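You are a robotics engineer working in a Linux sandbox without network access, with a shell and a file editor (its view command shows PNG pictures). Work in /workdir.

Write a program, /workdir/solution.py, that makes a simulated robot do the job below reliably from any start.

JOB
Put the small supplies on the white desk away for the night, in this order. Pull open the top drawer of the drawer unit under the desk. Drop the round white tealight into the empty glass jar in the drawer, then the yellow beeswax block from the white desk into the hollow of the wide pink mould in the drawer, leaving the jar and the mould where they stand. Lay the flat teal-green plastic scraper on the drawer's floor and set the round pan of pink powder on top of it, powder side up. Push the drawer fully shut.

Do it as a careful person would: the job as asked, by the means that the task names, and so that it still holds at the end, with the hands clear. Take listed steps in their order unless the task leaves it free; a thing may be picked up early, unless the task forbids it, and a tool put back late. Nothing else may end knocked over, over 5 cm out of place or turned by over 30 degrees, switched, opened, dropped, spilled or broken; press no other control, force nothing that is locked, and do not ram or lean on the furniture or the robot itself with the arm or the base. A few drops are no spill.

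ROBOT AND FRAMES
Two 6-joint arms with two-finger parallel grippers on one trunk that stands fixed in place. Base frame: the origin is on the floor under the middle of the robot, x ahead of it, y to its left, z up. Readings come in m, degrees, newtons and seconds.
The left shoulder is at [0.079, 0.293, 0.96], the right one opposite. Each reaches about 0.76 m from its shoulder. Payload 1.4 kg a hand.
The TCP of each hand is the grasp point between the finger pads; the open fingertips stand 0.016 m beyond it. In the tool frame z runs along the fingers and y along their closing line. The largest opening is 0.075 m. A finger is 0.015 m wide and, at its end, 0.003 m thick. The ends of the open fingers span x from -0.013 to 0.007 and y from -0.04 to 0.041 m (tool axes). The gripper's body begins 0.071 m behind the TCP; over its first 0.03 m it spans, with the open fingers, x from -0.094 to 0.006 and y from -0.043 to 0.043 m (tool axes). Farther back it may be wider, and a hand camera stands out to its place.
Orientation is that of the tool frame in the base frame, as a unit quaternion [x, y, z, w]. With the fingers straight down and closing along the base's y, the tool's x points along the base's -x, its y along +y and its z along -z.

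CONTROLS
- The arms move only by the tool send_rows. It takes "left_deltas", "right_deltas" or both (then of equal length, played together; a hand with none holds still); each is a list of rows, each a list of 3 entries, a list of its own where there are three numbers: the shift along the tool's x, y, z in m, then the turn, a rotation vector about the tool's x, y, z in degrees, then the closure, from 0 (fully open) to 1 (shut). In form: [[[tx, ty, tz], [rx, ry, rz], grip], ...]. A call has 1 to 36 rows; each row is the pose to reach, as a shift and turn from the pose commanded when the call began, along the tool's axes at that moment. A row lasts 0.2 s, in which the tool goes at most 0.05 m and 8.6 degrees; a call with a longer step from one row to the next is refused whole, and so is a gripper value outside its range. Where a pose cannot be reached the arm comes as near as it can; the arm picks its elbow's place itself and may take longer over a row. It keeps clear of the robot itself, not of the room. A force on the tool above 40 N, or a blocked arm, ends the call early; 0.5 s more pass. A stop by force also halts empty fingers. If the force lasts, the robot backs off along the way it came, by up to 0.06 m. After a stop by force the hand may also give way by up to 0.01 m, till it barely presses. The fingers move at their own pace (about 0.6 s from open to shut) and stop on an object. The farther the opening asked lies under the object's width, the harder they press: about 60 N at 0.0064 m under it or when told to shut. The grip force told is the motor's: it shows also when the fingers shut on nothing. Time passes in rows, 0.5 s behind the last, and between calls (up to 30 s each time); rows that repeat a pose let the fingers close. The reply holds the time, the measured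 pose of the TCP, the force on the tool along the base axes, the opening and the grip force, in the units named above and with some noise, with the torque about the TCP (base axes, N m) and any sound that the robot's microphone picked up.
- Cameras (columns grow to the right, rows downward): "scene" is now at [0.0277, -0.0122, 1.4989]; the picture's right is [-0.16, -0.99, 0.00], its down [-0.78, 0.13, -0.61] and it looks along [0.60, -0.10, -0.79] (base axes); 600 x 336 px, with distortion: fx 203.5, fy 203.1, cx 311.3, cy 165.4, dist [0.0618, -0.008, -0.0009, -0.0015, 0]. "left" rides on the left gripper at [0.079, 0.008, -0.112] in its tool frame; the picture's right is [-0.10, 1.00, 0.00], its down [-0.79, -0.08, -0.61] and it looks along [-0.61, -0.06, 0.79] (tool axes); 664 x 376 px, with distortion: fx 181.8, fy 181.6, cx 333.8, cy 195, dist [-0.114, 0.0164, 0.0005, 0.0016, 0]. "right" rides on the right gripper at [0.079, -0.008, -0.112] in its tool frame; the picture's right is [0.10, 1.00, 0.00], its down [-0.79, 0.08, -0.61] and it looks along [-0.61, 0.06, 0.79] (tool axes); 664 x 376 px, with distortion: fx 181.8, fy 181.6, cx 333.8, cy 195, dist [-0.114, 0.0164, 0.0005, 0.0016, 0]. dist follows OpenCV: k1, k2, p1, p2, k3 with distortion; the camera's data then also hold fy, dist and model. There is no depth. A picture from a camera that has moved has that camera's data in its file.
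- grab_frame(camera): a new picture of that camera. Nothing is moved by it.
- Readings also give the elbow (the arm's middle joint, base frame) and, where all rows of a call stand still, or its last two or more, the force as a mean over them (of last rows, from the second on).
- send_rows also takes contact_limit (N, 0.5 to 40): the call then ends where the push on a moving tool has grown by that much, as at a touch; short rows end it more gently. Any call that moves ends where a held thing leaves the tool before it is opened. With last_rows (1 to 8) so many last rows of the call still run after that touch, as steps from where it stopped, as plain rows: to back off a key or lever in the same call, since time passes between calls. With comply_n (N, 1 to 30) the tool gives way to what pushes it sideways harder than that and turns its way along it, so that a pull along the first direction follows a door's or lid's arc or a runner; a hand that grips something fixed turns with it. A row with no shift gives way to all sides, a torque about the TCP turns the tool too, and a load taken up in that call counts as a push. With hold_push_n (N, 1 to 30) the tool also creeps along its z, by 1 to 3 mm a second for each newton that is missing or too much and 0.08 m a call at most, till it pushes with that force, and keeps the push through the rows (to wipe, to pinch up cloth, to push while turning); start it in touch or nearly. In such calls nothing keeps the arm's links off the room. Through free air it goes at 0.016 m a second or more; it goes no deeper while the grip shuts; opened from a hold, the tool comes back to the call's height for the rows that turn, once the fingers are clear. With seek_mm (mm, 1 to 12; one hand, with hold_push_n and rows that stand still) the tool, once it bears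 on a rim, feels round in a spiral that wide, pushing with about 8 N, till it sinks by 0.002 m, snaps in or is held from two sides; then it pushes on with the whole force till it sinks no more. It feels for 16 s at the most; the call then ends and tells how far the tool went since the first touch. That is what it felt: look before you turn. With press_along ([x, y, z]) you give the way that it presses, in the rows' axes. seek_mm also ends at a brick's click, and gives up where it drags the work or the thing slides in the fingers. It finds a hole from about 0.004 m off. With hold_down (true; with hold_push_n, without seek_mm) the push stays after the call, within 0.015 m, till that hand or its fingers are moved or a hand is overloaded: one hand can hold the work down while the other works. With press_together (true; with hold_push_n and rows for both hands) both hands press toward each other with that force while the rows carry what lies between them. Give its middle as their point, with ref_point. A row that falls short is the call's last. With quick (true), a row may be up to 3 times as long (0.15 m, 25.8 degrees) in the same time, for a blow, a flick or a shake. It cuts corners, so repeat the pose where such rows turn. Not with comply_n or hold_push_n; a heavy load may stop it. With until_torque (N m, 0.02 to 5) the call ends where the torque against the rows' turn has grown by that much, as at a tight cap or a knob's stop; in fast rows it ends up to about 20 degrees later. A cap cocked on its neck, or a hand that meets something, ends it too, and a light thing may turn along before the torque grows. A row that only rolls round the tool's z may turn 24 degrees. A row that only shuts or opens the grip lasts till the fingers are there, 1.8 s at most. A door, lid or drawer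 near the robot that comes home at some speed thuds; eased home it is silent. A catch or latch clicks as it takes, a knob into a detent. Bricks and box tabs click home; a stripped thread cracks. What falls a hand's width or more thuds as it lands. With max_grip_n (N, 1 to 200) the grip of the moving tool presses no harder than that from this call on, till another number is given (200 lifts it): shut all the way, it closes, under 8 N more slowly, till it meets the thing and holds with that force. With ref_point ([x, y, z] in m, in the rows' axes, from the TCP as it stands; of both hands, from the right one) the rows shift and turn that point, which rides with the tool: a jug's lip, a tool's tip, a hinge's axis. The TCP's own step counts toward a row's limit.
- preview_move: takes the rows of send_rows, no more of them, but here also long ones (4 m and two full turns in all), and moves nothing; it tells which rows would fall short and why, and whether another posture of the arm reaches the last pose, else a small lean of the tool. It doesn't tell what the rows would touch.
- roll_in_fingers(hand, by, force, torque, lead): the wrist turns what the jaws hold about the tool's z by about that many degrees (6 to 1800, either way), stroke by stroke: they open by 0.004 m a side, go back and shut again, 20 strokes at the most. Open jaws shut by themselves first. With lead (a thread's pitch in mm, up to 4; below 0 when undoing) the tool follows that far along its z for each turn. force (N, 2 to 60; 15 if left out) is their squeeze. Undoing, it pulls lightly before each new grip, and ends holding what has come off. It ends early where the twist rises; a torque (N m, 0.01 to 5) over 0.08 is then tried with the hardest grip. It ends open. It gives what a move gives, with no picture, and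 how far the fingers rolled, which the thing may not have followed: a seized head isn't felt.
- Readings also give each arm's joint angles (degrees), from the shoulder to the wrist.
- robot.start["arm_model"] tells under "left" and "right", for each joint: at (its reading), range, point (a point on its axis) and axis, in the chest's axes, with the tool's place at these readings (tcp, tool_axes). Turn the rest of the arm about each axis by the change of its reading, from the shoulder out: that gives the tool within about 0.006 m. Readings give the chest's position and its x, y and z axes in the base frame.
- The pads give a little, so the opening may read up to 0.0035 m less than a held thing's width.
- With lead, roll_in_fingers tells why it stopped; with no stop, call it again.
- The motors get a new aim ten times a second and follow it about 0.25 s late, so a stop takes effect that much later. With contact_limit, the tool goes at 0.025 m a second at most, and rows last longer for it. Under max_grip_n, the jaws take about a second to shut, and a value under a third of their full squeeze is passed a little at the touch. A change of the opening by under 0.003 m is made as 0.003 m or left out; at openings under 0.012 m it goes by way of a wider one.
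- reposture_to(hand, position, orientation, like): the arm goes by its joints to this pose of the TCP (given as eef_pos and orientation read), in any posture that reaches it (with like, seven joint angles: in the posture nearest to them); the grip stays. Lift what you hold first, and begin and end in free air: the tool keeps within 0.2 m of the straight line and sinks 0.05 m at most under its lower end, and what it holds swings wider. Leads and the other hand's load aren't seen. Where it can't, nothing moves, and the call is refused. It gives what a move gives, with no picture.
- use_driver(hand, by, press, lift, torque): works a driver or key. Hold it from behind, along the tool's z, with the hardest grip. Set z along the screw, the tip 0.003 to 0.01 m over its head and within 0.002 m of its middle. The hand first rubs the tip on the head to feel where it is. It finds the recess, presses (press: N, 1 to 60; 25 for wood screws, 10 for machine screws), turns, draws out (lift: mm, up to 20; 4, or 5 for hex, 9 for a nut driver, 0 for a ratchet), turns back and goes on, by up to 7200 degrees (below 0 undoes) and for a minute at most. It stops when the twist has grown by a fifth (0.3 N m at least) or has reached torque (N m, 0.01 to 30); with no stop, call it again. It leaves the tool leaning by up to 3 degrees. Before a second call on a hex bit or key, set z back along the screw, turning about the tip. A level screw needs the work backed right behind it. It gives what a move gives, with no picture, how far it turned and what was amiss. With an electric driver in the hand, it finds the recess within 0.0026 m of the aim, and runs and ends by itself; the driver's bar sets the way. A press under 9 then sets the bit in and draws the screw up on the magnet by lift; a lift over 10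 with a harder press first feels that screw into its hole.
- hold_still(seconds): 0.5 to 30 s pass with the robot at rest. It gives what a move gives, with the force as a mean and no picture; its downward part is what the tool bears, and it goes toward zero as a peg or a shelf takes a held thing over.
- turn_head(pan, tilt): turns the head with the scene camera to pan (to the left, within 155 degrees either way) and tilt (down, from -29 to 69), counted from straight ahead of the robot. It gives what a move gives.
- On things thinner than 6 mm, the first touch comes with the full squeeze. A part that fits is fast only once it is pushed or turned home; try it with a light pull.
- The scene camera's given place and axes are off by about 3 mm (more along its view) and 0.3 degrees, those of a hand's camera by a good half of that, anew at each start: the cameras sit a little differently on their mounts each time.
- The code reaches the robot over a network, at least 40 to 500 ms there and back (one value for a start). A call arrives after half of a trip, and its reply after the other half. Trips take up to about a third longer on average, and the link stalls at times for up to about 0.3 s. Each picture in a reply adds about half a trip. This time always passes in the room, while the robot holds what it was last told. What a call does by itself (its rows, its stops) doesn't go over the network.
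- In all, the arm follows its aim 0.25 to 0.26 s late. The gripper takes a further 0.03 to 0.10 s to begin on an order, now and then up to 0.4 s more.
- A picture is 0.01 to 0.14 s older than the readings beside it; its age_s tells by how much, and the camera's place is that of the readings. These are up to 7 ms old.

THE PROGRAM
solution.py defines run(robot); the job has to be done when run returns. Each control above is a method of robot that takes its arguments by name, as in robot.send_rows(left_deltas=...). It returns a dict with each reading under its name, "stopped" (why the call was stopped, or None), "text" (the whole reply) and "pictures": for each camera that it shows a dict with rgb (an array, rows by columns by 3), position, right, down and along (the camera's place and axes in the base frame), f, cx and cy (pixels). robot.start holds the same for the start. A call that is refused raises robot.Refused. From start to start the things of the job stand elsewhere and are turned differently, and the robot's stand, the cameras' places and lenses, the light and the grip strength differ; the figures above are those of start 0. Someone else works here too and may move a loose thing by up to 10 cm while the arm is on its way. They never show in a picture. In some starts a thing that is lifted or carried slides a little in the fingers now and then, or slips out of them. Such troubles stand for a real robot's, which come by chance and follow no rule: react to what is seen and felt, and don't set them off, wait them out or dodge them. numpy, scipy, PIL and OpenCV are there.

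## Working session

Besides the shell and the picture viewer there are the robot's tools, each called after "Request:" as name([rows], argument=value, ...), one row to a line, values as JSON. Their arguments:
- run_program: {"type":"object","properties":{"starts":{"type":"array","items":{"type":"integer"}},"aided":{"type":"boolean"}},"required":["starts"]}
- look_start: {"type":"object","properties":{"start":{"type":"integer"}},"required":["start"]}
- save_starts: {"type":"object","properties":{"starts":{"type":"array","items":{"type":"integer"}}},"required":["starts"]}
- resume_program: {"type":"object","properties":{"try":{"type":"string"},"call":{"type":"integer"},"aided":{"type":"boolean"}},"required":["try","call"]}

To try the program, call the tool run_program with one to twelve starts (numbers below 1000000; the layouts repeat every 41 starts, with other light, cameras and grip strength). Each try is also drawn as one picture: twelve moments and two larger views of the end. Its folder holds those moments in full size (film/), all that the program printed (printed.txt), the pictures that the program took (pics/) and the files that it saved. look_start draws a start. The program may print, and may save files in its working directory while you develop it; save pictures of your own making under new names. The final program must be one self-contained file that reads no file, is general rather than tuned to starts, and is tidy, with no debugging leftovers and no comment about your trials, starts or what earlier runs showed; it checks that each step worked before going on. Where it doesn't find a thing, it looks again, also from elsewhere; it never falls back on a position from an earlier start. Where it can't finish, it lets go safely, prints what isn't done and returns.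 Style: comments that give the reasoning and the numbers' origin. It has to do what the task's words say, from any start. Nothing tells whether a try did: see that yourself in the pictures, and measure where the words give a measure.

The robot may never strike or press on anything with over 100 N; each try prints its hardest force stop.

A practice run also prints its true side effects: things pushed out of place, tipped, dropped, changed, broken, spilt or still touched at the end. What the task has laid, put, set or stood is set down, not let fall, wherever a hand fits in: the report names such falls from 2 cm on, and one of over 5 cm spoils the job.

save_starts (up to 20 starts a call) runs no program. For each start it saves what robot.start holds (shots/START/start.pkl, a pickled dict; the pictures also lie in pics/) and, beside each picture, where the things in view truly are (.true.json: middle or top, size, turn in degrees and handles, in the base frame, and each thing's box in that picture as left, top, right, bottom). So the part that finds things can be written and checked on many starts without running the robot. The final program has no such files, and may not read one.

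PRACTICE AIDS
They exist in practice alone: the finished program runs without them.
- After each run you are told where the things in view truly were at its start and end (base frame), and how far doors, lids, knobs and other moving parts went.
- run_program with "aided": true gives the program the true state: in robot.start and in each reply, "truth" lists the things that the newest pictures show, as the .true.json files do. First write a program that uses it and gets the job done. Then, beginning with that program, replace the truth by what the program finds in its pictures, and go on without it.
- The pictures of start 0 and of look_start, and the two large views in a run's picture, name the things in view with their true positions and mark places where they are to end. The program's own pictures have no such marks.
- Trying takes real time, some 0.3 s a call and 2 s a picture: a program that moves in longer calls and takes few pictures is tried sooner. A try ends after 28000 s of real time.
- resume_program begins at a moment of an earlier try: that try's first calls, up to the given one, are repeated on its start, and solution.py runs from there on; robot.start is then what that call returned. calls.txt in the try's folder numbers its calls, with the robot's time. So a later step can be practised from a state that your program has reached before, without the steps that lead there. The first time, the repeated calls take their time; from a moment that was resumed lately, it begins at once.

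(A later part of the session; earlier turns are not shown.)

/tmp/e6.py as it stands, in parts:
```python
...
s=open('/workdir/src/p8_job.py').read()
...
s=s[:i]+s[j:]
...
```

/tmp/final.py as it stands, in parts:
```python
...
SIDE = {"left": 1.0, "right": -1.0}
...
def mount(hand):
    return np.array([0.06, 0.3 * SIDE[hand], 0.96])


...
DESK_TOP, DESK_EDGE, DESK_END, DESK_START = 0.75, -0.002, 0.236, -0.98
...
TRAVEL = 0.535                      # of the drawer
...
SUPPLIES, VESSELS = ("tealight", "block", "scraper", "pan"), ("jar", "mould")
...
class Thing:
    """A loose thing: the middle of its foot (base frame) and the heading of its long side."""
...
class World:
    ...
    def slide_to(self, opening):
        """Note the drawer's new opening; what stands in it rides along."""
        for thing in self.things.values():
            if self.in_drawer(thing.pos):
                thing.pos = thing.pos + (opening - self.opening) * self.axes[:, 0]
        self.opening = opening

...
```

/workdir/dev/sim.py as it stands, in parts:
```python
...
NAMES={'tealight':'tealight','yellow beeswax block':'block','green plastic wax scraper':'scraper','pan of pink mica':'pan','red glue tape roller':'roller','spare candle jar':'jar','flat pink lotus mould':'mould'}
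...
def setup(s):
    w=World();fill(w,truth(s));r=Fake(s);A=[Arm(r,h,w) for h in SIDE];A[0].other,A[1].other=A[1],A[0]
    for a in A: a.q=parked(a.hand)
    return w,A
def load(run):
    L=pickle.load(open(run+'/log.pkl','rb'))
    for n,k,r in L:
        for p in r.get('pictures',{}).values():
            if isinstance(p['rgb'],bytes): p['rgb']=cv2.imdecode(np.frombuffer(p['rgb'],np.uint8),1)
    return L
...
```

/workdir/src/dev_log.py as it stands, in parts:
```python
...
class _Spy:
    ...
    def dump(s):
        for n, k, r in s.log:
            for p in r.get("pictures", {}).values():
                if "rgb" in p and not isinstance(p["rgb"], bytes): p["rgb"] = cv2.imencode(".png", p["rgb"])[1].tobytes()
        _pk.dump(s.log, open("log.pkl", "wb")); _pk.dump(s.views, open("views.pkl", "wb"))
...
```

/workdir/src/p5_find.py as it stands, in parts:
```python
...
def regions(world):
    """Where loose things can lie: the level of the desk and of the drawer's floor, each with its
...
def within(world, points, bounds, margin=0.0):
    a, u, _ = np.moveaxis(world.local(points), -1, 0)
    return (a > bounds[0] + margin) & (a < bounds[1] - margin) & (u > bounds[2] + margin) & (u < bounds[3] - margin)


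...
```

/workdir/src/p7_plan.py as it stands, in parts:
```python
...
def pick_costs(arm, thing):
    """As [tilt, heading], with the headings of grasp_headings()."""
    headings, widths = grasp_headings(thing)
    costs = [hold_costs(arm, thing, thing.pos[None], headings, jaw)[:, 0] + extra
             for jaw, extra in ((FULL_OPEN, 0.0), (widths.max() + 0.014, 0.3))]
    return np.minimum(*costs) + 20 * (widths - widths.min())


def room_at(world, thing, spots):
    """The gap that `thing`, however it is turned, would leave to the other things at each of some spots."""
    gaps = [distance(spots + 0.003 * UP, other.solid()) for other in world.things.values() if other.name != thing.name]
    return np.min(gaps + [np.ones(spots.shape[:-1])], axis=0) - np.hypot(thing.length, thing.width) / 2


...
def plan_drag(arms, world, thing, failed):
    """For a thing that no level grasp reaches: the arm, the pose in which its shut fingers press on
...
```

```bash
cd /workdir && cat dev/mos.py; cd runs/032_start871246 && python3 - <<'EOF'
import cv2, numpy as np
names=['134_left','143_left','148_left','151_left','154_left','160_left','163_scene','167_left','175_left']
ims=[]
for n in names:
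    im=cv2.imread('pics/%s.png'%n); im=cv2.resize(im,(600,340)); cv2.putText(im,n,(5,15),0,0.5,(0,255,255),1); ims.append(im)
cv2.imwrite('/tmp/m.png',np.vstack([np.hstack(ims[i:i+3]) for i in (0,3,6)]))
EOF
```

```text
import sys,cv2,numpy as np
# usage: mos.py out cols scale files...
out,cols,sc=sys.argv[1],int(sys.argv[2]),float(sys.argv[3])
ims=[]
for f in sys.argv[4:]:
    im=cv2.imread(f);c=np.zeros((376,664,3),np.uint8)
    if im.shape[0]>376 or im.shape[1]>664: 
        k=min(376/im.shape[0],664/im.shape[1]);im=cv2.resize(im,None,fx=k,fy=k,interpolation=cv2.INTER_AREA)
    c[:im.shape[0],:im.shape[1]]=im
    c=cv2.resize(c,None,fx=sc,fy=sc,interpolation=cv2.INTER_CUBIC if sc>1 else cv2.INTER_AREA)
    cv2.putText(c,f.split('/')[-1][:-4],(5,18),0,0.55,(0,0,255),2);ims.append(c)
while len(ims)%cols: ims.append(ims[0]*0)
cv2.imwrite(out,np.vstack([np.hstack(ims[i:i+cols]) for i in range(0,len(ims),cols)]))
```

View /tmp/m.png

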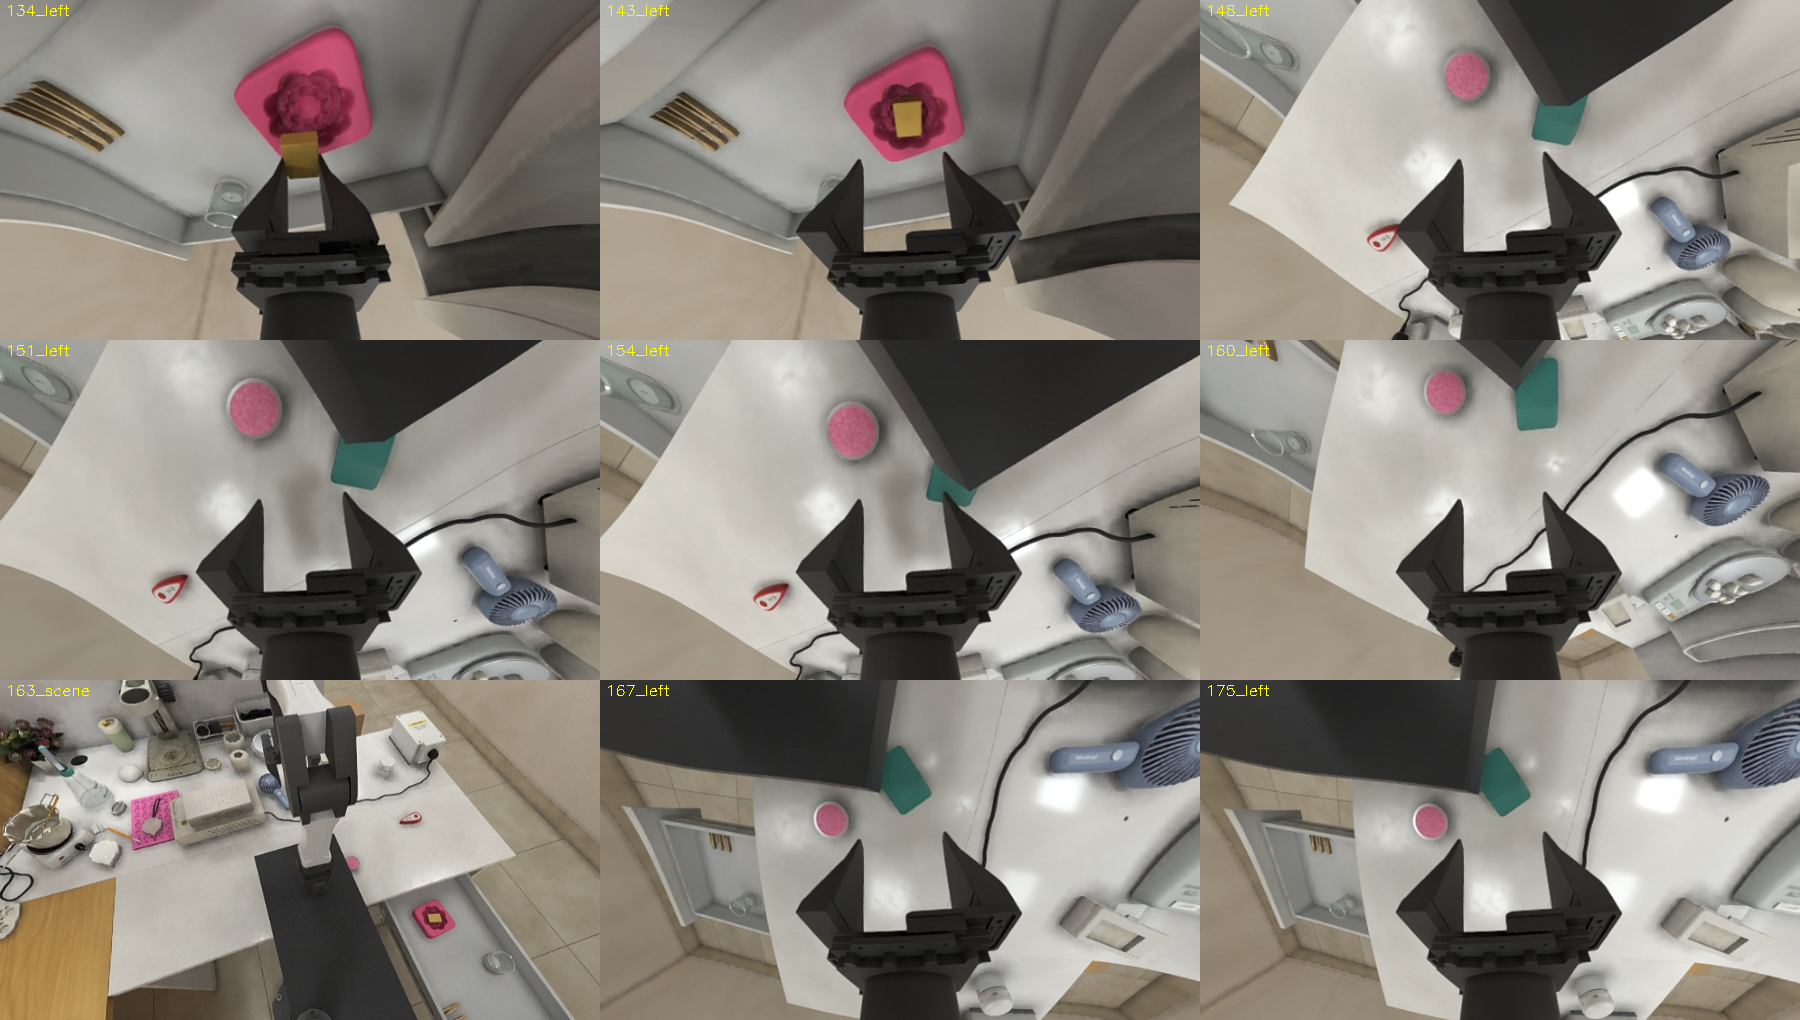

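```bash
cd /workdir && cat > dev/sheet.py <<'EOF'
"""Contact sheet of un-aided tries: for each, the last three hand pictures that show pink and teal together in the drawer, and the last of all."""
import sys,glob,json,cv2,numpy as np
out,runs=sys.argv[1],sys.argv[2:]
rows=[]
for r in runs:
    fs=sorted(f for f in glob.glob(r+'/pics/*.png') if 'scene' not in f)
    keep=[]
    for f in fs:
        j=json.load(open(f[:-4]+'.json'))
        im=cv2.imread(f); h=cv2.cvtColor(im,cv2.COLOR_BGR2HSV)
        teal=((h[...,0]>70)&(h[...,0]<100)&(h[...,1]>90)).sum()
        if j['along'][2]<-0.5 and j['position'][2]<0.85 and teal>60: keep.append(f)
    # the picture after the pan was let go is the last one of those that looks steeply down
    f=keep[-1]
    im=cv2.imread(f); cv2.putText(im,r.split('/')[-1]+' '+f.split('/')[-1][:-4],(5,18),0,0.55,(0,0,255),2)
    rows.append(im)
while len(rows)%3: rows.append(rows[0]*0)
cv2.imwrite(out,np.vstack([np.hstack(rows[i:i+3]) for i in range(0,len(rows),3)]))
EOF
cat runs/032_start40/pics/$(ls runs/032_start40/pics | grep left.json | tail -1) | head -c 600; echo; python3 dev/sheet.py /tmp/m.png runs/032_start{40,905113,218734,634902,350817,777001,91563,482390,569928}; for r in runs/032_*; do echo $r $(cat $r/printed.txt); done
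```

```text
{"position": [0.3692, 0.115, 0.6695], "right": [0.3817, 0.3561, 0.8529], "down": [-0.1745, -0.8784, 0.445], "along": [0.9077, -0.3186, -0.2731], "f": 181.8, "cx": 333.8, "cy": 195.0, "fy": 181.6, "dist": [-0.114, 0.0164, 0.0005, 0.0016, 0], "model": "radial", "age_s": 0.038}
runs/032_start218734
runs/032_start350817
runs/032_start40
runs/032_start482390
runs/032_start569928
runs/032_start634902
runs/032_start777001
runs/032_start871246 Stopped because the scraper is out of reach. Not done: lay the scraper in the drawer; set the pan on the scraper; push the drawer shut.
runs/032_start905113
runs/032_start91563Traceback (most recent call last):
  File "/workdir/dev/sheet.py", line 14, in <module>
    f=keep[-1]
      ~~~~^^^^
IndexError: list index out of range
```

View /tmp/m.png

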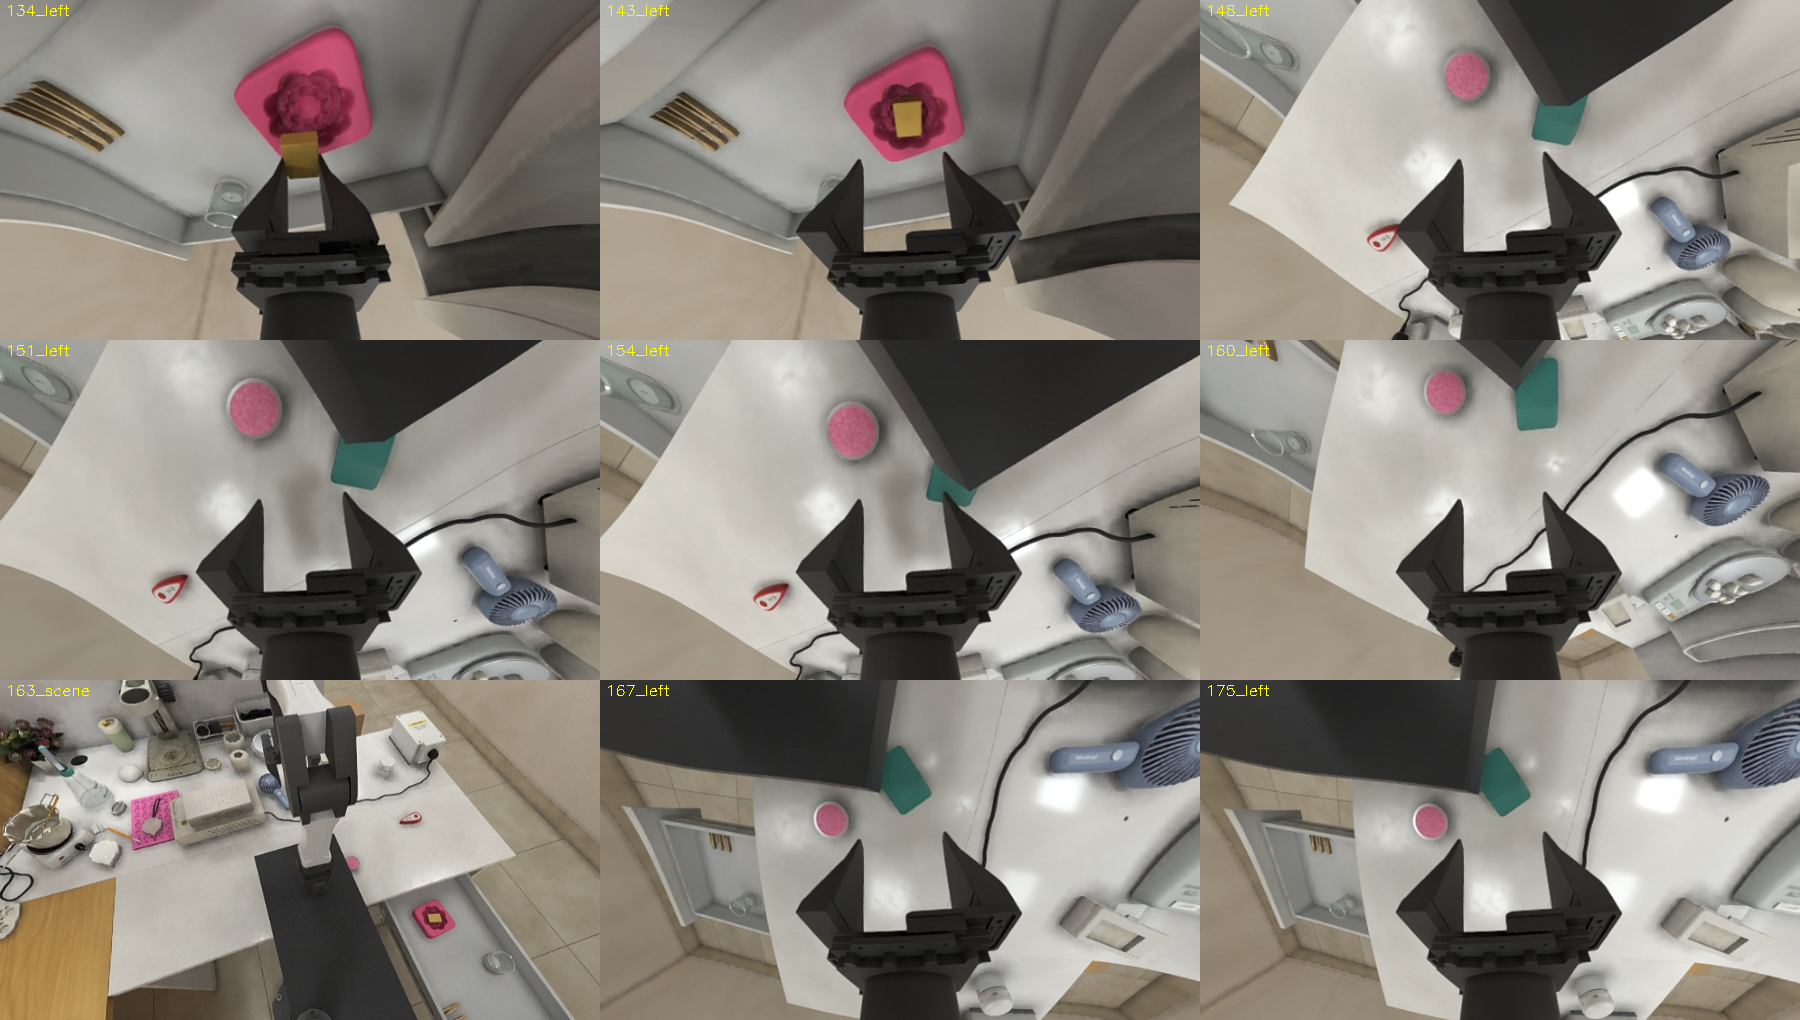

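```bash
cd /workdir && sed -i "s/if j\['along'\]\[2\]<-0.5 and j\['position'\]\[2\]<0.85 and teal>60/if j['along'][2]<-0.45 and teal>40/" dev/sheet.py && python3 dev/sheet.py /tmp/m.png runs/032_start{40,905113,218734,634902,350817,777001,91563,482390,569928} && echo ok
```

```text
ok
```

View /tmp/m.png

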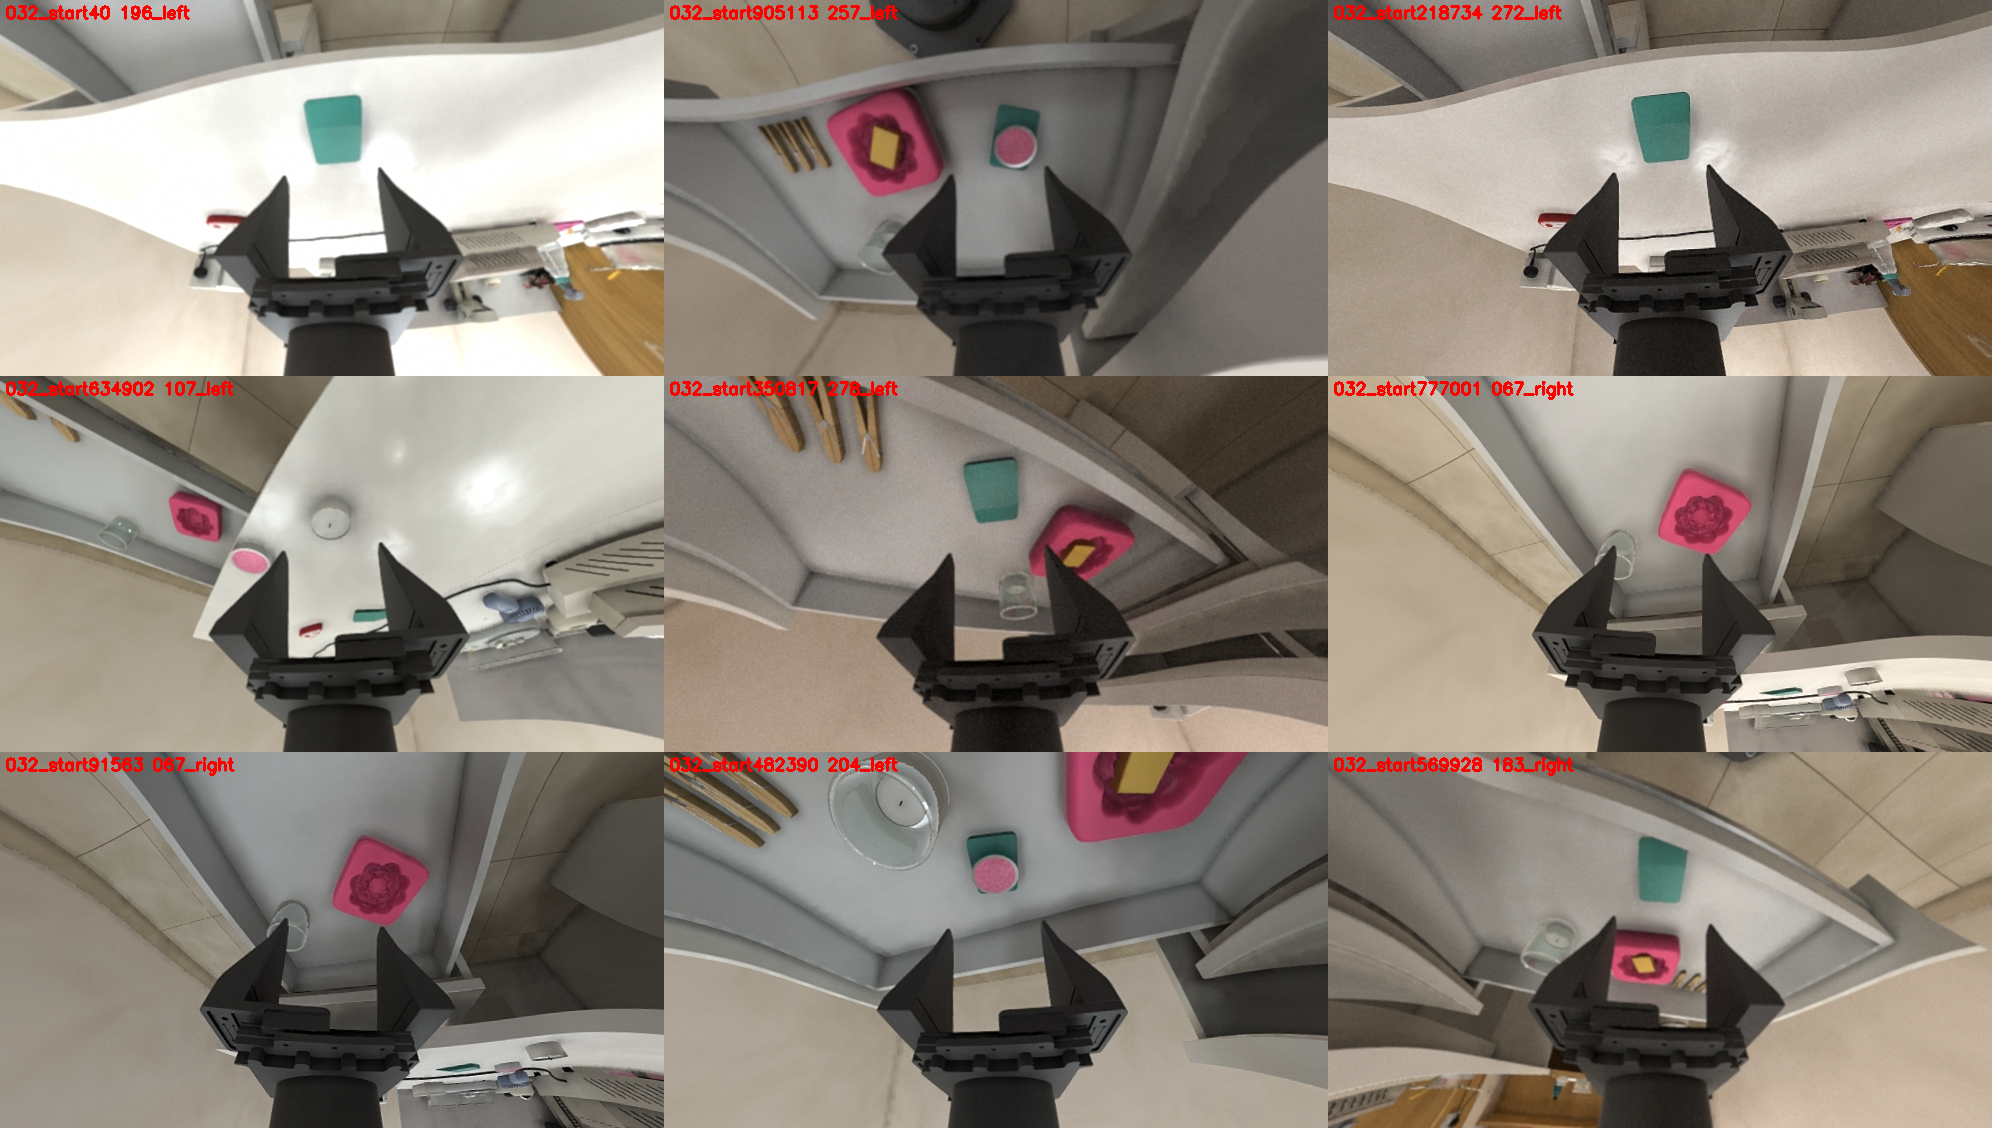

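```bash
cd /workdir && sed -i "s/if j\['along'\]\[2\]<-0.45 and teal>40/if teal>250/" dev/sheet.py && python3 dev/sheet.py /tmp/m.png runs/032_start{40,905113,218734,634902,350817,777001,91563,482390,569928} && echo ok
```

```text
ok
```

View /tmp/m.png

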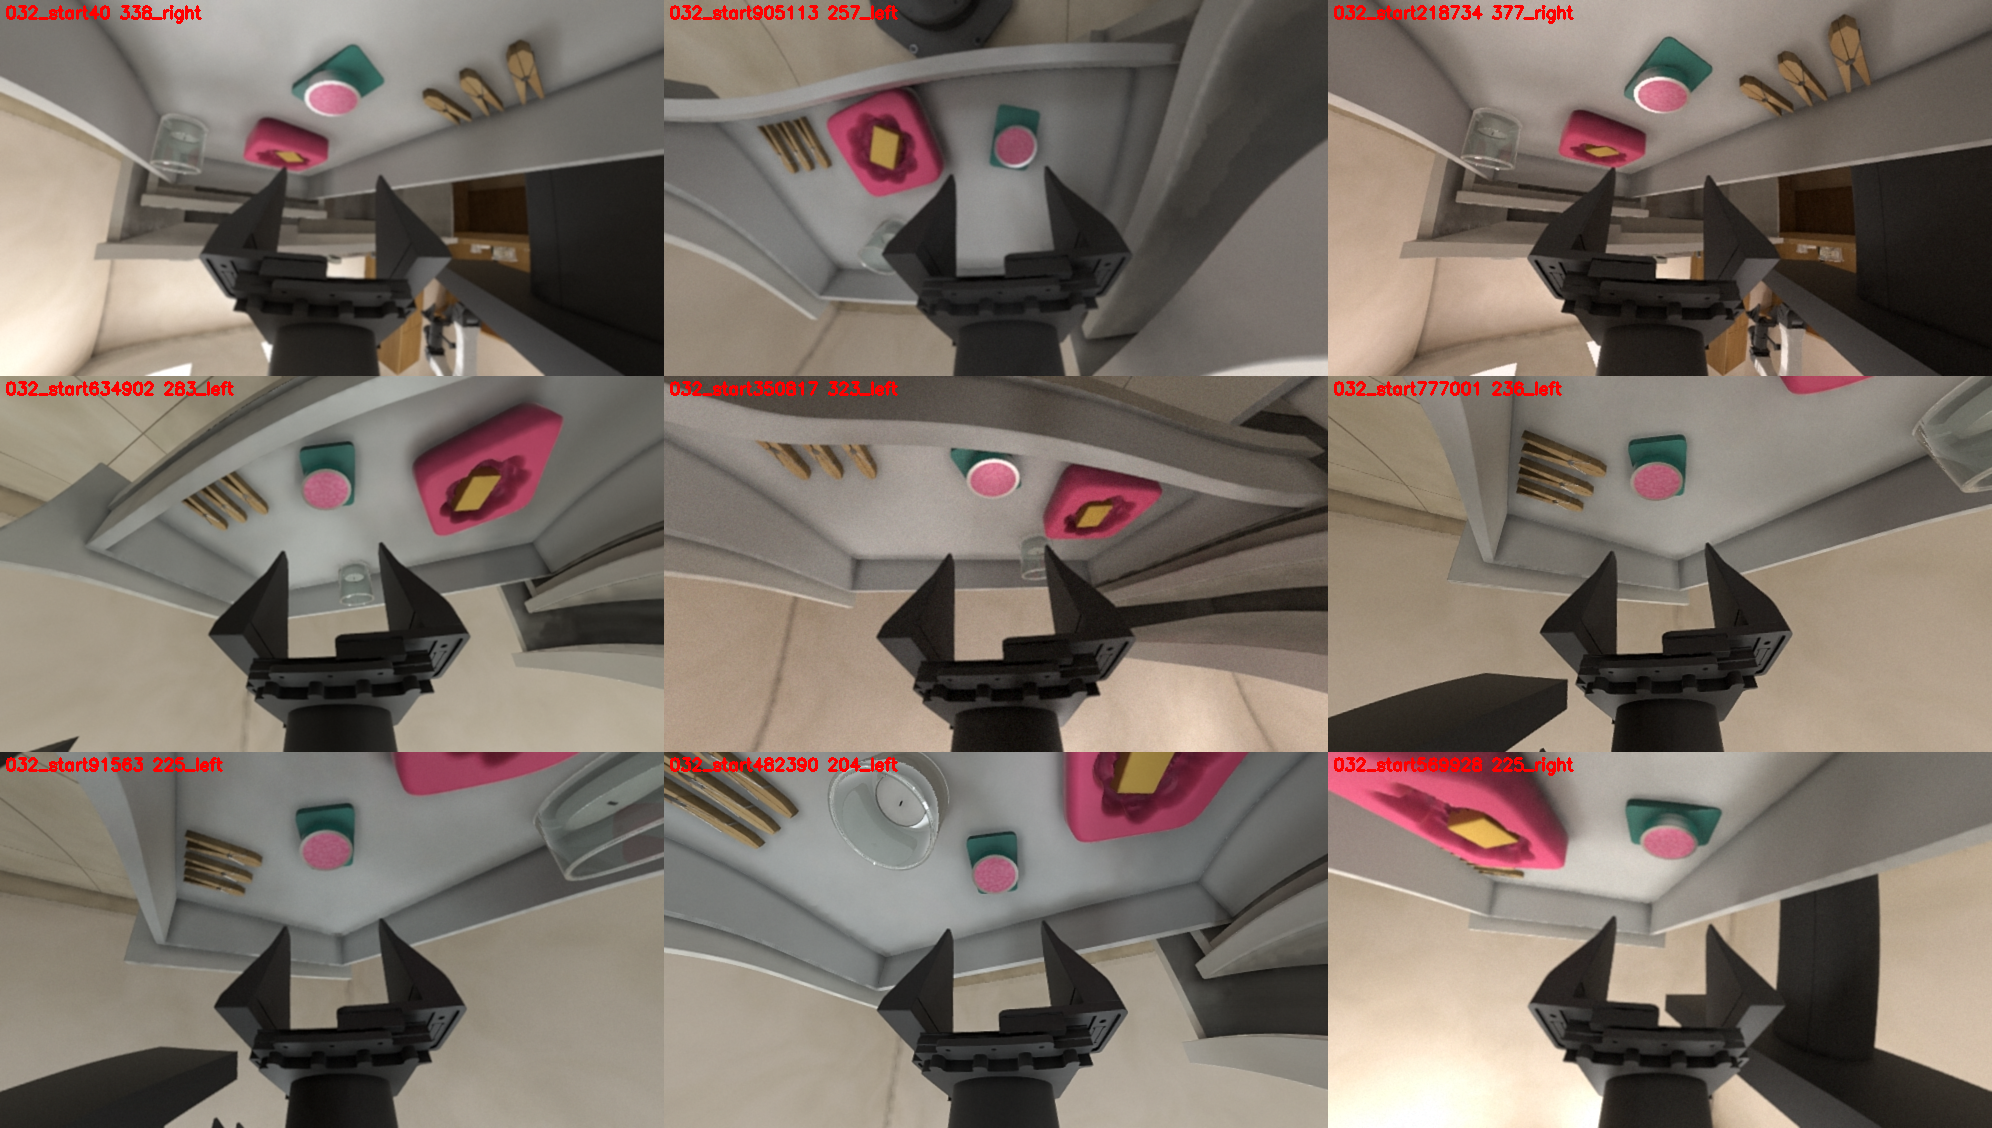

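```bash
cd /workdir && cat dev/shifts.py; echo ------; cat dev/sim.py | head -80; echo ------; cat dev/judge.py; ls shots | wc -l; ls /tmp/*.py
```

```text
# python3 dev/shifts.py 012 013 : true TCP shift at every close hand look -> /tmp/shifts/<run>.pkl
exec(open('/workdir/dev/sim.py').read())
import os,multiprocessing as mp
os.makedirs('/tmp/shifts',exist_ok=True)
def one(run):
    if os.path.exists(f'/tmp/shifts/{run}.pkl'): return
    V={d['i']:d for d in looks(run)};out=[]
    for i,c,v,w,A,T in replay('/workdir/runs/'+run):
        if c=='scene' or i not in V: continue
        a=A[c=='right'];d=V[i]
        w2=World();w2.origin,w2.heading,w2.opening=w.origin,w.heading,w.opening
        w2.things={n:Thing(n,[*t['centre'][:2],t['foot_top_z'][0]],rad(t['yaw'])) for n,t in d['T'].items() if n in SIZE and n in d['seen']}
        vv=d['v'];s=Sight(vv,w2);E=[]
        for n,t in w2.things.items():
            f=s.find(n,DESK_TOP if t.pos[2]>.7 else FLOOR_Z)
            if f is not None and np.linalg.norm(t.pos-vv.pos)<.27 and np.linalg.norm(f[:3]-t.pos)<.04: E.append(t.pos-f[:3])
        if E: out.append(dict(run=run,i=i,hand=c,q=a.q.copy(),off=a.offset.copy(),sh=np.mean(E,0)+d['pose'][0]-forward(c,a.q)[0]))
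    pickle.dump(out,open(f'/tmp/shifts/{run}.pkl','wb'))
runs=[os.path.basename(os.path.dirname(f)) for p in sys.argv[1:] for f in glob.glob(f'/workdir/runs/{p}*/views.pkl')]
with mp.Pool(2) as p: p.map(one,runs)
------
import sys,pickle,json,glob,time
exec(''.join(open(f).read() for f in sorted(glob.glob('/workdir/src/p*.py'))))
np.set_printoptions(precision=3,suppress=True,linewidth=200)
NAMES={'tealight':'tealight','yellow beeswax block':'block','green plastic wax scraper':'scraper','pan of pink mica':'pan','red glue tape roller':'roller','spare candle jar':'jar','flat pink lotus mould':'mould'}
SZ={'roller':(.08,.038,.016,.012),'pegs':(.09,.09,.015,.002)}
class Fake:
    def __init__(s,n): s.start=pickle.load(open(f'/workdir/shots/{n}/start.pkl','rb'))
def truth(s):
    th={}
    for c in ['scene','left','right']:
        for t in json.load(open(f'/workdir/shots/{s}/pics/000_{c}.true.json'))['things']: th[t['name']]=t
    return th
def fill(w,T):
    dr=T['top drawer unit drawer'];w.heading=np.arctan2(dr['axis'][1],dr['axis'][0]);w.opening=dr['now']
    w.origin=np.array(dr['handles'][0])-w.axes[:,0]*dr['now'];w.origin[2]=0
    for k,n in NAMES.items():
        if k in T: w.things[n]=Thing(n,[*T[k]['centre'][:2],T[k]['foot_top_z'][0]],rad(T[k]['yaw']),SZ.get(n))
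def setup(s):
    w=World();fill(w,truth(s));r=Fake(s);A=[Arm(r,h,w) for h in SIDE];A[0].other,A[1].other=A[1],A[0]
    for a in A: a.q=parked(a.hand)
    return w,A
def load(run):
    L=pickle.load(open(run+'/log.pkl','rb'))
    for n,k,r in L:
        for p in r.get('pictures',{}).values():
            if isinstance(p['rgb'],bytes): p['rgb']=cv2.imdecode(np.frombuffer(p['rgb'],np.uint8),1)
    return L
def replay(run):
    """yield (index, camera, view, world(truth), arms, truthdict) for each picture of a run"""
    L=load(run);class_=type('R',(),{'start':L[0][2]});w=World();A=[Arm(class_,h,w) for h in SIDE];A[0].other,A[1].other=A[1],A[0];T={}
    for i,(n,k,r) in enumerate(L):
        for t in r.get('truth') or []:
            d=T.get('top drawer unit drawer')
            if t['name']=='yellow beeswax block' and d and np.cross(d['axis'],np.subtract(t['centre'],d['centre']))[2]<-0.9: continue
            T[t['name']]=t
        if 'top drawer unit drawer' in T: fill(w,T)
        if 'left_eef_pos' in r:
            for a in A: a.note(r)
        if n=='grab_frame':
            c=k['camera'];p=r['pictures'][c]
            if c=='scene': v=View(p);v.hide_robot(A)
            else: v=hand_view(A[c=='right'],p)
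            yield i,c,v,w,A,T
def plan_img(v,centre,half,res,yaw=0):
    g=np.arange(-half,half,res);y,x=np.meshgrid(-g,-g);P=np.array(centre)+np.stack([x,y,0*x],-1)@turn(2,yaw).T
    uv=v.project(P).astype(np.float32);return cv2.remap(v.rgb,uv[...,0],uv[...,1],cv2.INTER_CUBIC).clip(0,255).astype(np.uint8)
def save(name,ims,cols):
    ims=list(ims)
    while len(ims)%cols: ims.append(ims[0]*0)
    cv2.imwrite(name,np.vstack([np.hstack(ims[i:i+cols]) for i in range(0,len(ims),cols)])[...,::-1])
def views(pattern='*'):
    for f in sorted(glob.glob(f'/tmp/views/{pattern}.pkl')):
        for d in pickle.load(open(f,'rb')):
            v=View.__new__(View);v.__dict__.update(d['v']);v.rgb=v.rgb.astype(np.float32);v.grey=v.rgb.mean(2);d['v']=v
            w=World();w.origin,w.heading,w.opening=d['origin'],d['heading'],d['opening']
            for n,t in d['T'].items(): w.things[n]=Thing(n,[*t['centre'][:2],t['foot_top_z'][0]],rad(t['yaw']),SZ.get(n))
            d['w']=w;yield d
def crop(v,P,half,size=220,marks=()):
    uv=v.project(np.array(P));k=size/(2*half)
    M=np.array([[k,0,size/2-k*uv[0]],[0,k,size/2-k*uv[1]]]);im=cv2.warpAffine(v.rgb,M,(size,size),flags=cv2.INTER_CUBIC).clip(0,255).astype(np.uint8)
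    for pts,col in marks:
        for p in np.reshape(pts,(-1,2)): cv2.circle(im,tuple(np.round(M@np.r_[p,1]).astype(int).tolist()),1,col,-1)
    return im
def looks(run):
    """views logged by the real job: dicts with v (View), w (world before the look), T (truth), after"""
    L=pickle.load(open(f'/workdir/runs/{run}/log.pkl','rb'))
    for d in pickle.load(open(f'/workdir/runs/{run}/views.pkl','rb')):
        v=View.__new__(View);v.__dict__.update(d['v']);v.hidden=cv2.imdecode(np.frombuffer(v.hidden,np.uint8),0)
        v.rgb=cv2.imdecode(np.frombuffer(L[d['i']][2]['pictures'][d['cam']]['rgb'],np.uint8),1).astype(np.float32);v.grey=v.rgb.mean(2);d['v']=v
        for key,src in(('w','before'),('w2','after')):
            w=World();w.origin,w.heading,w.opening=d['origin'],d['heading'],d['opening']
            for n,t in d[src].items(): w.things[n]=Thing.__new__(Thing);w.things[n].__dict__.update(t)
            d[key]=w
        d['run']=run;yield d
def plot(Y,X=None,title='',size=(300,200),lim=None):
    Y=np.array(Y,float).reshape(len(Y),-1);X=np.arange(len(Y)) if X is None else np.array(X,float)
    im=np.full((size[1],size[0],3),255,np.uint8);m=lim or max(np.abs(Y).max(),1e-6)*1.05
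    px=10+(X-X.min())/max(np.ptp(X),1e-9)*(size[0]-20);py=size[1]/2*(1-Y/m)
    cv2.line(im,(0,size[1]//2),(size[0],size[1]//2),(190,190,190));cv2.rectangle(im,(0,0),size,(120,120,120))
    for k in range(Y.shape[1]):
------
# python3 dev/judge.py 012 [-v]: outcome of aided runs from the logged truth
exec(open('/workdir/dev/sim.py').read())
import os,re
for f in sorted(glob.glob(f'/workdir/runs/{sys.argv[1]}*/log.pkl'),key=lambda f:int(f.split('start')[1].split('/')[0])):
    run=os.path.dirname(f);L=pickle.load(open(f,'rb'));T={};first={};last={};jumps=[];prev={}
    for i,(n,k,r) in enumerate(L):
        tr={t['name']:t for t in r.get('truth') or []}
        if 'top drawer unit drawer' in tr: D=tr['top drawer unit drawer']
        if not tr: continue
        try: D
        except NameError: continue
        w=World();fill(w,{'top drawer unit drawer':D})
        for t in r.get('truth') or []:
            if t['name'] not in NAMES: continue
            p=w.local(np.array(t['centre']))
            if p[1]<-.9: continue
            if p[2]<.64:
                if 'top drawer unit drawer' not in tr: continue
                p=p-[D['now'],0,0]
            nm=NAMES[t['name']];last[nm]=(p,t['tilt'],t['foot_top_z'][0],t['yaw']);first.setdefault(nm,last[nm])
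    tr=open(run+'/trace.txt').read();g=lambda n:last.get(n,(np.full(3,9.),0,0,0))
    d=lambda a,b:1000*np.linalg.norm((g(a)[0]-g(b)[0])[:2])
    F=max([np.linalg.norm(r[h+'_force']) for n,k,r in L for h in SIDE if h+'_force' in r])
    print(os.path.basename(run),'hd%d'%round(np.degrees(w.heading)),'t%d'%L[-2][2].get('time_s',0),
      'tea %.0f z%.3f t%.0f|blk %.0f z%.3f t%.0f|scr z%.3f|pan %.0f z%.3f t%.0f'%(d('tealight','jar'),g('tealight')[2],g('tealight')[1],d('block','mould'),g('block')[2],g('block')[1],g('scraper')[2],d('pan','scraper'),g('pan')[2],g('pan')[1]),
      '|mv',*['%s%.0f'%(n[0],1000*np.linalg.norm((first[n][0]-last[n][0])[:2])) for n in('jar','mould','roller') if n in first],'|dr %.4f F%.0f'%(D['now'],F),
      'moves',len(re.findall('^move',tr,re.M)),'drags',len(re.findall('^drag',tr,re.M)),'slips',tr.count('SLIPPED'),
      'J',np.round(first['jar'][0][:2],2) if 'jar' in first else '','M',np.round(first['mould'][0][:2],2) if 'mould' in first else '',open(run+'/printed.txt').read()[:70].strip())
    del D
40
/tmp/before.py
/tmp/c0.py
/tmp/dl.py
/tmp/e1.py
/tmp/e10.py
/tmp/e2.py
/tmp/e3.py
/tmp/e4.py
/tmp/e5.py
/tmp/e6.py
/tmp/e7.py
/tmp/e8.py
/tmp/e9.py
/tmp/final.py
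/tmp/lint.py
/tmp/solution_024.py
/tmp/sub.py
/tmp/t1.py
/tmp/t10.py
/tmp/t11.py
/tmp/t12.py
/tmp/t13.py
/tmp/t14.py
/tmp/t15.py
/tmp/t16.py
/tmp/t2.py
/tmp/t20.py
/tmp/t21.py
/tmp/t22.py
/tmp/t23.py
/tmp/t24.py
/tmp/t25.py
/tmp/t3.py
/tmp/t4.py
/tmp/t5.py
/tmp/t6.py
/tmp/t7.py
/tmp/t8.py
/tmp/t9.py
/tmp/u1.py
/tmp/u10.py
/tmp/u2.py
/tmp/u3.py
/tmp/u4.py
/tmp/u5.py
/tmp/u6.py
/tmp/u7.py
/tmp/u8.py
/tmp/u9.py
/tmp/v1.py
/tmp/v10.py
/tmp/v11.py
/tmp/v12.py
/tmp/v13.py
/tmp/v14.py
/tmp/v2.py
/tmp/v3.py
/tmp/v4.py
/tmp/v5.py
/tmp/v6.py
/tmp/v7.py
/tmp/v8.py
/tmp/v9.py
/tmp/w1.py
/tmp/w10.py
/tmp/w11.py
/tmp/w12.py
/tmp/w13.py
/tmp/w14.py
/tmp/w15.py
/tmp/w16.py
/tmp/w17.py
/tmp/w18.py
/tmp/w19.py
/tmp/w2.py
/tmp/w20.py
/tmp/w21.py
/tmp/w3.py
/tmp/w4.py
/tmp/w5.py
/tmp/w6.py
/tmp/w7.py
/tmp/w8.py
/tmp/w9.py
/tmp/wrap.py
```

```bash
cd /workdir && cat > /tmp/x1.py <<'EOF'
exec(open('/workdir/dev/sim.py').read())
import os
n_runs=0;out=[]
for f in sorted(glob.glob('/workdir/runs/0[23]*/log.pkl')):
    run=os.path.dirname(f)
    try: L=pickle.load(open(f,'rb'))
    except Exception as e: continue
    n_runs+=1;last={};near={}
    for i,(n,k,r) in enumerate(L):
        if 'left_eef_pos' in r:
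            for nm,p in last.items():
                for h in SIDE:
                    if np.linalg.norm(np.array(r[h+'_eef_pos'])-p)<0.035: near[nm]=True
        for t in r.get('truth') or []:
            if t['name'] not in NAMES or t['centre'][2]<0.7 or t['centre'][2]>0.765: continue
            nm=NAMES[t['name']];p=np.array(t['centre'])
            if nm in last and not near.get(nm) and 0.015<np.linalg.norm(p-last[nm])<0.12:
                out.append((os.path.basename(run),nm,last[nm][:2],p[:2],np.linalg.norm(p-last[nm])))
            if nm not in last or np.linalg.norm(p-last[nm])<0.12: last[nm]=p
print(n_runs,len(out))
for o in out: print(o[0],o[1],o[2],o[3],'%.3f'%o[4])
EOF
python3 /tmp/x1.py
```

```text
80 20
021_start0 scraper [0.712 0.298] [0.717 0.249] 0.049
021_start4 pan [0.461 0.232] [0.446 0.276] 0.046
021_start4 pan [0.446 0.276] [0.434 0.315] 0.041
024_start15 tealight [0.337 0.229] [0.35  0.286] 0.058
024_start21 pan [0.652 0.247] [0.65  0.179] 0.068
026_start38 tealight [0.215 0.266] [0.292 0.276] 0.078
027_start8 scraper [0.41  0.297] [0.467 0.296] 0.057
027_start8 scraper [0.467 0.296] [0.482 0.296] 0.015
028_start310207 scraper [0.658 0.245] [0.642 0.31 ] 0.067
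028_start389341 scraper [0.573 0.526] [0.508 0.577] 0.083
028_start747623 pan [0.265 0.558] [0.319 0.546] 0.055
029_start134391 scraper [0.459 0.349] [0.417 0.325] 0.048
029_start134391 scraper [0.417 0.325] [0.396 0.313] 0.024
030_start46412 tealight [0.496 0.151] [0.505 0.192] 0.042
030_start670950 tealight [ 0.65  -0.364] [ 0.675 -0.434] 0.074
030_start678897 pan [0.636 0.409] [0.617 0.453] 0.048
030_start678897 pan [0.617 0.453] [0.597 0.495] 0.047
030_start789428 pan [ 0.624 -0.413] [ 0.575 -0.39 ] 0.054
030_start791353 pan [0.542 0.402] [0.509 0.378] 0.041
030_start791353 pan [0.509 0.378] [0.478 0.354] 0.039
```

```bash
cd /workdir && cat > /tmp/x2.py <<'EOF'
exec(open('/workdir/dev/sim.py').read())
for s in range(40):
    w,A=setup(s)
    print(s,'hd %4.0f'%np.degrees(w.heading),w.origin[:2],*['%s %s'%(n[:3],w.things[n].pos[:2]) for n in SUPPLIES if n in w.things and (w.things[n].pos[0]<0.31 or np.hypot(*w.things[n].pos[:2])>0.75)])
EOF
python3 /tmp/x2.py
```

```text
0 hd -135 [ 0.645 -0.034] blo [0.725 0.203] scr [0.712 0.298]
1 hd -135 [0.645 0.037]
2 hd -135 [0.574 0.108] scr [0.776 0.323]
3 hd -135 [ 0.645 -0.034] pan [0.717 0.256]
4 hd -135 [ 0.645 -0.034] scr [0.757 0.233]
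5 hd  -90 [0.48  0.332] scr [0.573 0.526] pan [0.292 0.6  ]
6 hd -135 [ 0.645 -0.034] scr [0.672 0.337]
7 hd   90 [ 0.47  -0.382] scr [ 0.468 -0.603] pan [ 0.696 -0.503]
8 hd  -90 [0.48  0.232]
9 hd  -90 [0.38  0.332] pan [0.288 0.49 ]
10 hd -135 [0.645 0.037]
11 hd  -90 [0.43  0.232] scr [0.186 0.462] pan [0.235 0.374]
12 hd -135 [ 0.645 -0.034]
13 hd   90 [ 0.42  -0.332]
14 hd   90 [ 0.47  -0.282] blo [ 0.271 -0.38 ]
15 hd  -90 [0.43  0.182]
16 hd  -90 [0.53  0.282]
17 hd -135 [ 0.645 -0.034] scr [0.699 0.315]
18 hd  -90 [0.53  0.382] tea [0.619 0.513] scr [0.484 0.598]
19 hd -135 [0.645 0.037] pan [0.636 0.409]
20 hd   90 [ 0.52  -0.232] scr [ 0.544 -0.53 ] pan [ 0.733 -0.353]
21 hd -135 [0.645 0.037] scr [0.766 0.254]
22 hd  135 [ 0.602 -0.008]
23 hd  -90 [0.53  0.282]
24 hd  -90 [0.53  0.382] blo [0.649 0.52 ] scr [0.461 0.648]
25 hd  -90 [0.43  0.232] pan [0.289 0.419]
26 hd   90 [ 0.52  -0.332] scr [ 0.618 -0.547] pan [ 0.596 -0.473]
27 hd -135 [0.645 0.107] scr [0.663 0.513]
28 hd   90 [ 0.47  -0.282] pan [ 0.73  -0.329]
29 hd  -90 [0.48  0.332] tea [0.58  0.542] scr [0.412 0.632] pan [0.265 0.558]
30 hd -135 [ 0.574 -0.034]
31 hd -135 [ 0.645 -0.034]
32 hd -135 [0.645 0.037]
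33 hd  -90 [0.43  0.232]
34 hd  -90 [0.48  0.132] pan [0.236 0.231]
35 hd  -90 [0.53  0.382] pan [0.269 0.524]
36 hd  -90 [0.53  0.282]
37 hd  -90 [0.48  0.232] tea [0.244 0.272] scr [0.213 0.455] pan [0.207 0.366]
38 hd  -90 [0.48  0.232] tea [0.215 0.266] pan [0.211 0.445]
39 hd -135 [ 0.645 -0.034]
```

```bash
cd /workdir && cat > /tmp/x3.py <<'EOF'
exec(open('/workdir/dev/sim.py').read())
import multiprocessing as mp
def one(s):
    rng=np.random.default_rng(s);w,A=setup(s);w.slide_to(TRAVEL);out=[]
    for n in SUPPLIES:
        if n not in w.things: continue
        t0=w.things[n]
        for k in range(8):
            d=rng.uniform(.045,.1);an=(k+rng.random())*np.pi/4
            t=Thing(n,t0.pos+[d*np.cos(an),d*np.sin(an),0],t0.yaw+rng.uniform(-.35,.35));w.things[n]=t
            if not within(w,t.pos,regions(w)[DESK_TOP],t.length/2) or room_at(w,t,t.pos)<0.0: continue
            if np.isfinite([pick_costs(a,t) for a in A]).any(): r='pick'
            else:
                try: plan_drag(A,w,t,[]);r='drag'
                except NoWay: r='none'
            out.append((s,n,t.pos.copy(),t.yaw,r))
        del w.things[n]
    return out
with mp.Pool(2) as p: R=sum(p.map(one,range(40)),[])
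pickle.dump(R,open('/tmp/x3.pkl','wb'))
import collections
print(collections.Counter(r[-1] for r in R))
for r in R:
    if r[-1]=='none': print(r[0],r[1],r[2][:2],'%.0f'%np.degrees(r[3]),'reach %.3f'%min(np.linalg.norm((r[2]-mount(h))[:2]) for h in SIDE))
EOF
export OMP_NUM_THREADS=1; time python3 /tmp/x3.py
```

```text
Counter({'pick': 803, 'drag': 91, 'none': 22})
3 scraper [0.807 0.076] -97 reach 0.780
3 scraper [0.796 0.024] -77 reach 0.786
4 scraper [0.836 0.179] 105 reach 0.785
11 scraper [0.149 0.434] 136 reach 0.161
11 scraper [0.175 0.411] 125 reach 0.160
11 pan [0.136 0.379] 14 reach 0.110
11 pan [0.168 0.357] 30 reach 0.122
21 block [0.795 0.014] 147 reach 0.789
21 block [ 0.806 -0.017] 128 reach 0.798
21 scraper [0.846 0.255] -57 reach 0.787
21 scraper [0.831 0.213] -76 reach 0.776
22 tealight [0.797 0.05 ] 104 reach 0.779
22 tealight [ 0.776 -0.009] 117 reach 0.773
34 pan [0.178 0.26 ] 84 reach 0.125
34 pan [0.178 0.205] 102 reach 0.152
37 scraper [0.157 0.46 ] 72 reach 0.187
37 scraper [0.136 0.442] 65 reach 0.161
37 pan [0.179 0.42 ] 76 reach 0.169
37 pan [0.109 0.382] 95 reach 0.096
37 pan [0.128 0.365] 86 reach 0.094
38 tealight [0.159 0.311] -172 reach 0.100
38 pan [0.171 0.413] -190 reach 0.158
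real	1m36.151s
user	2m26.332s
sys	0m1.866s
```

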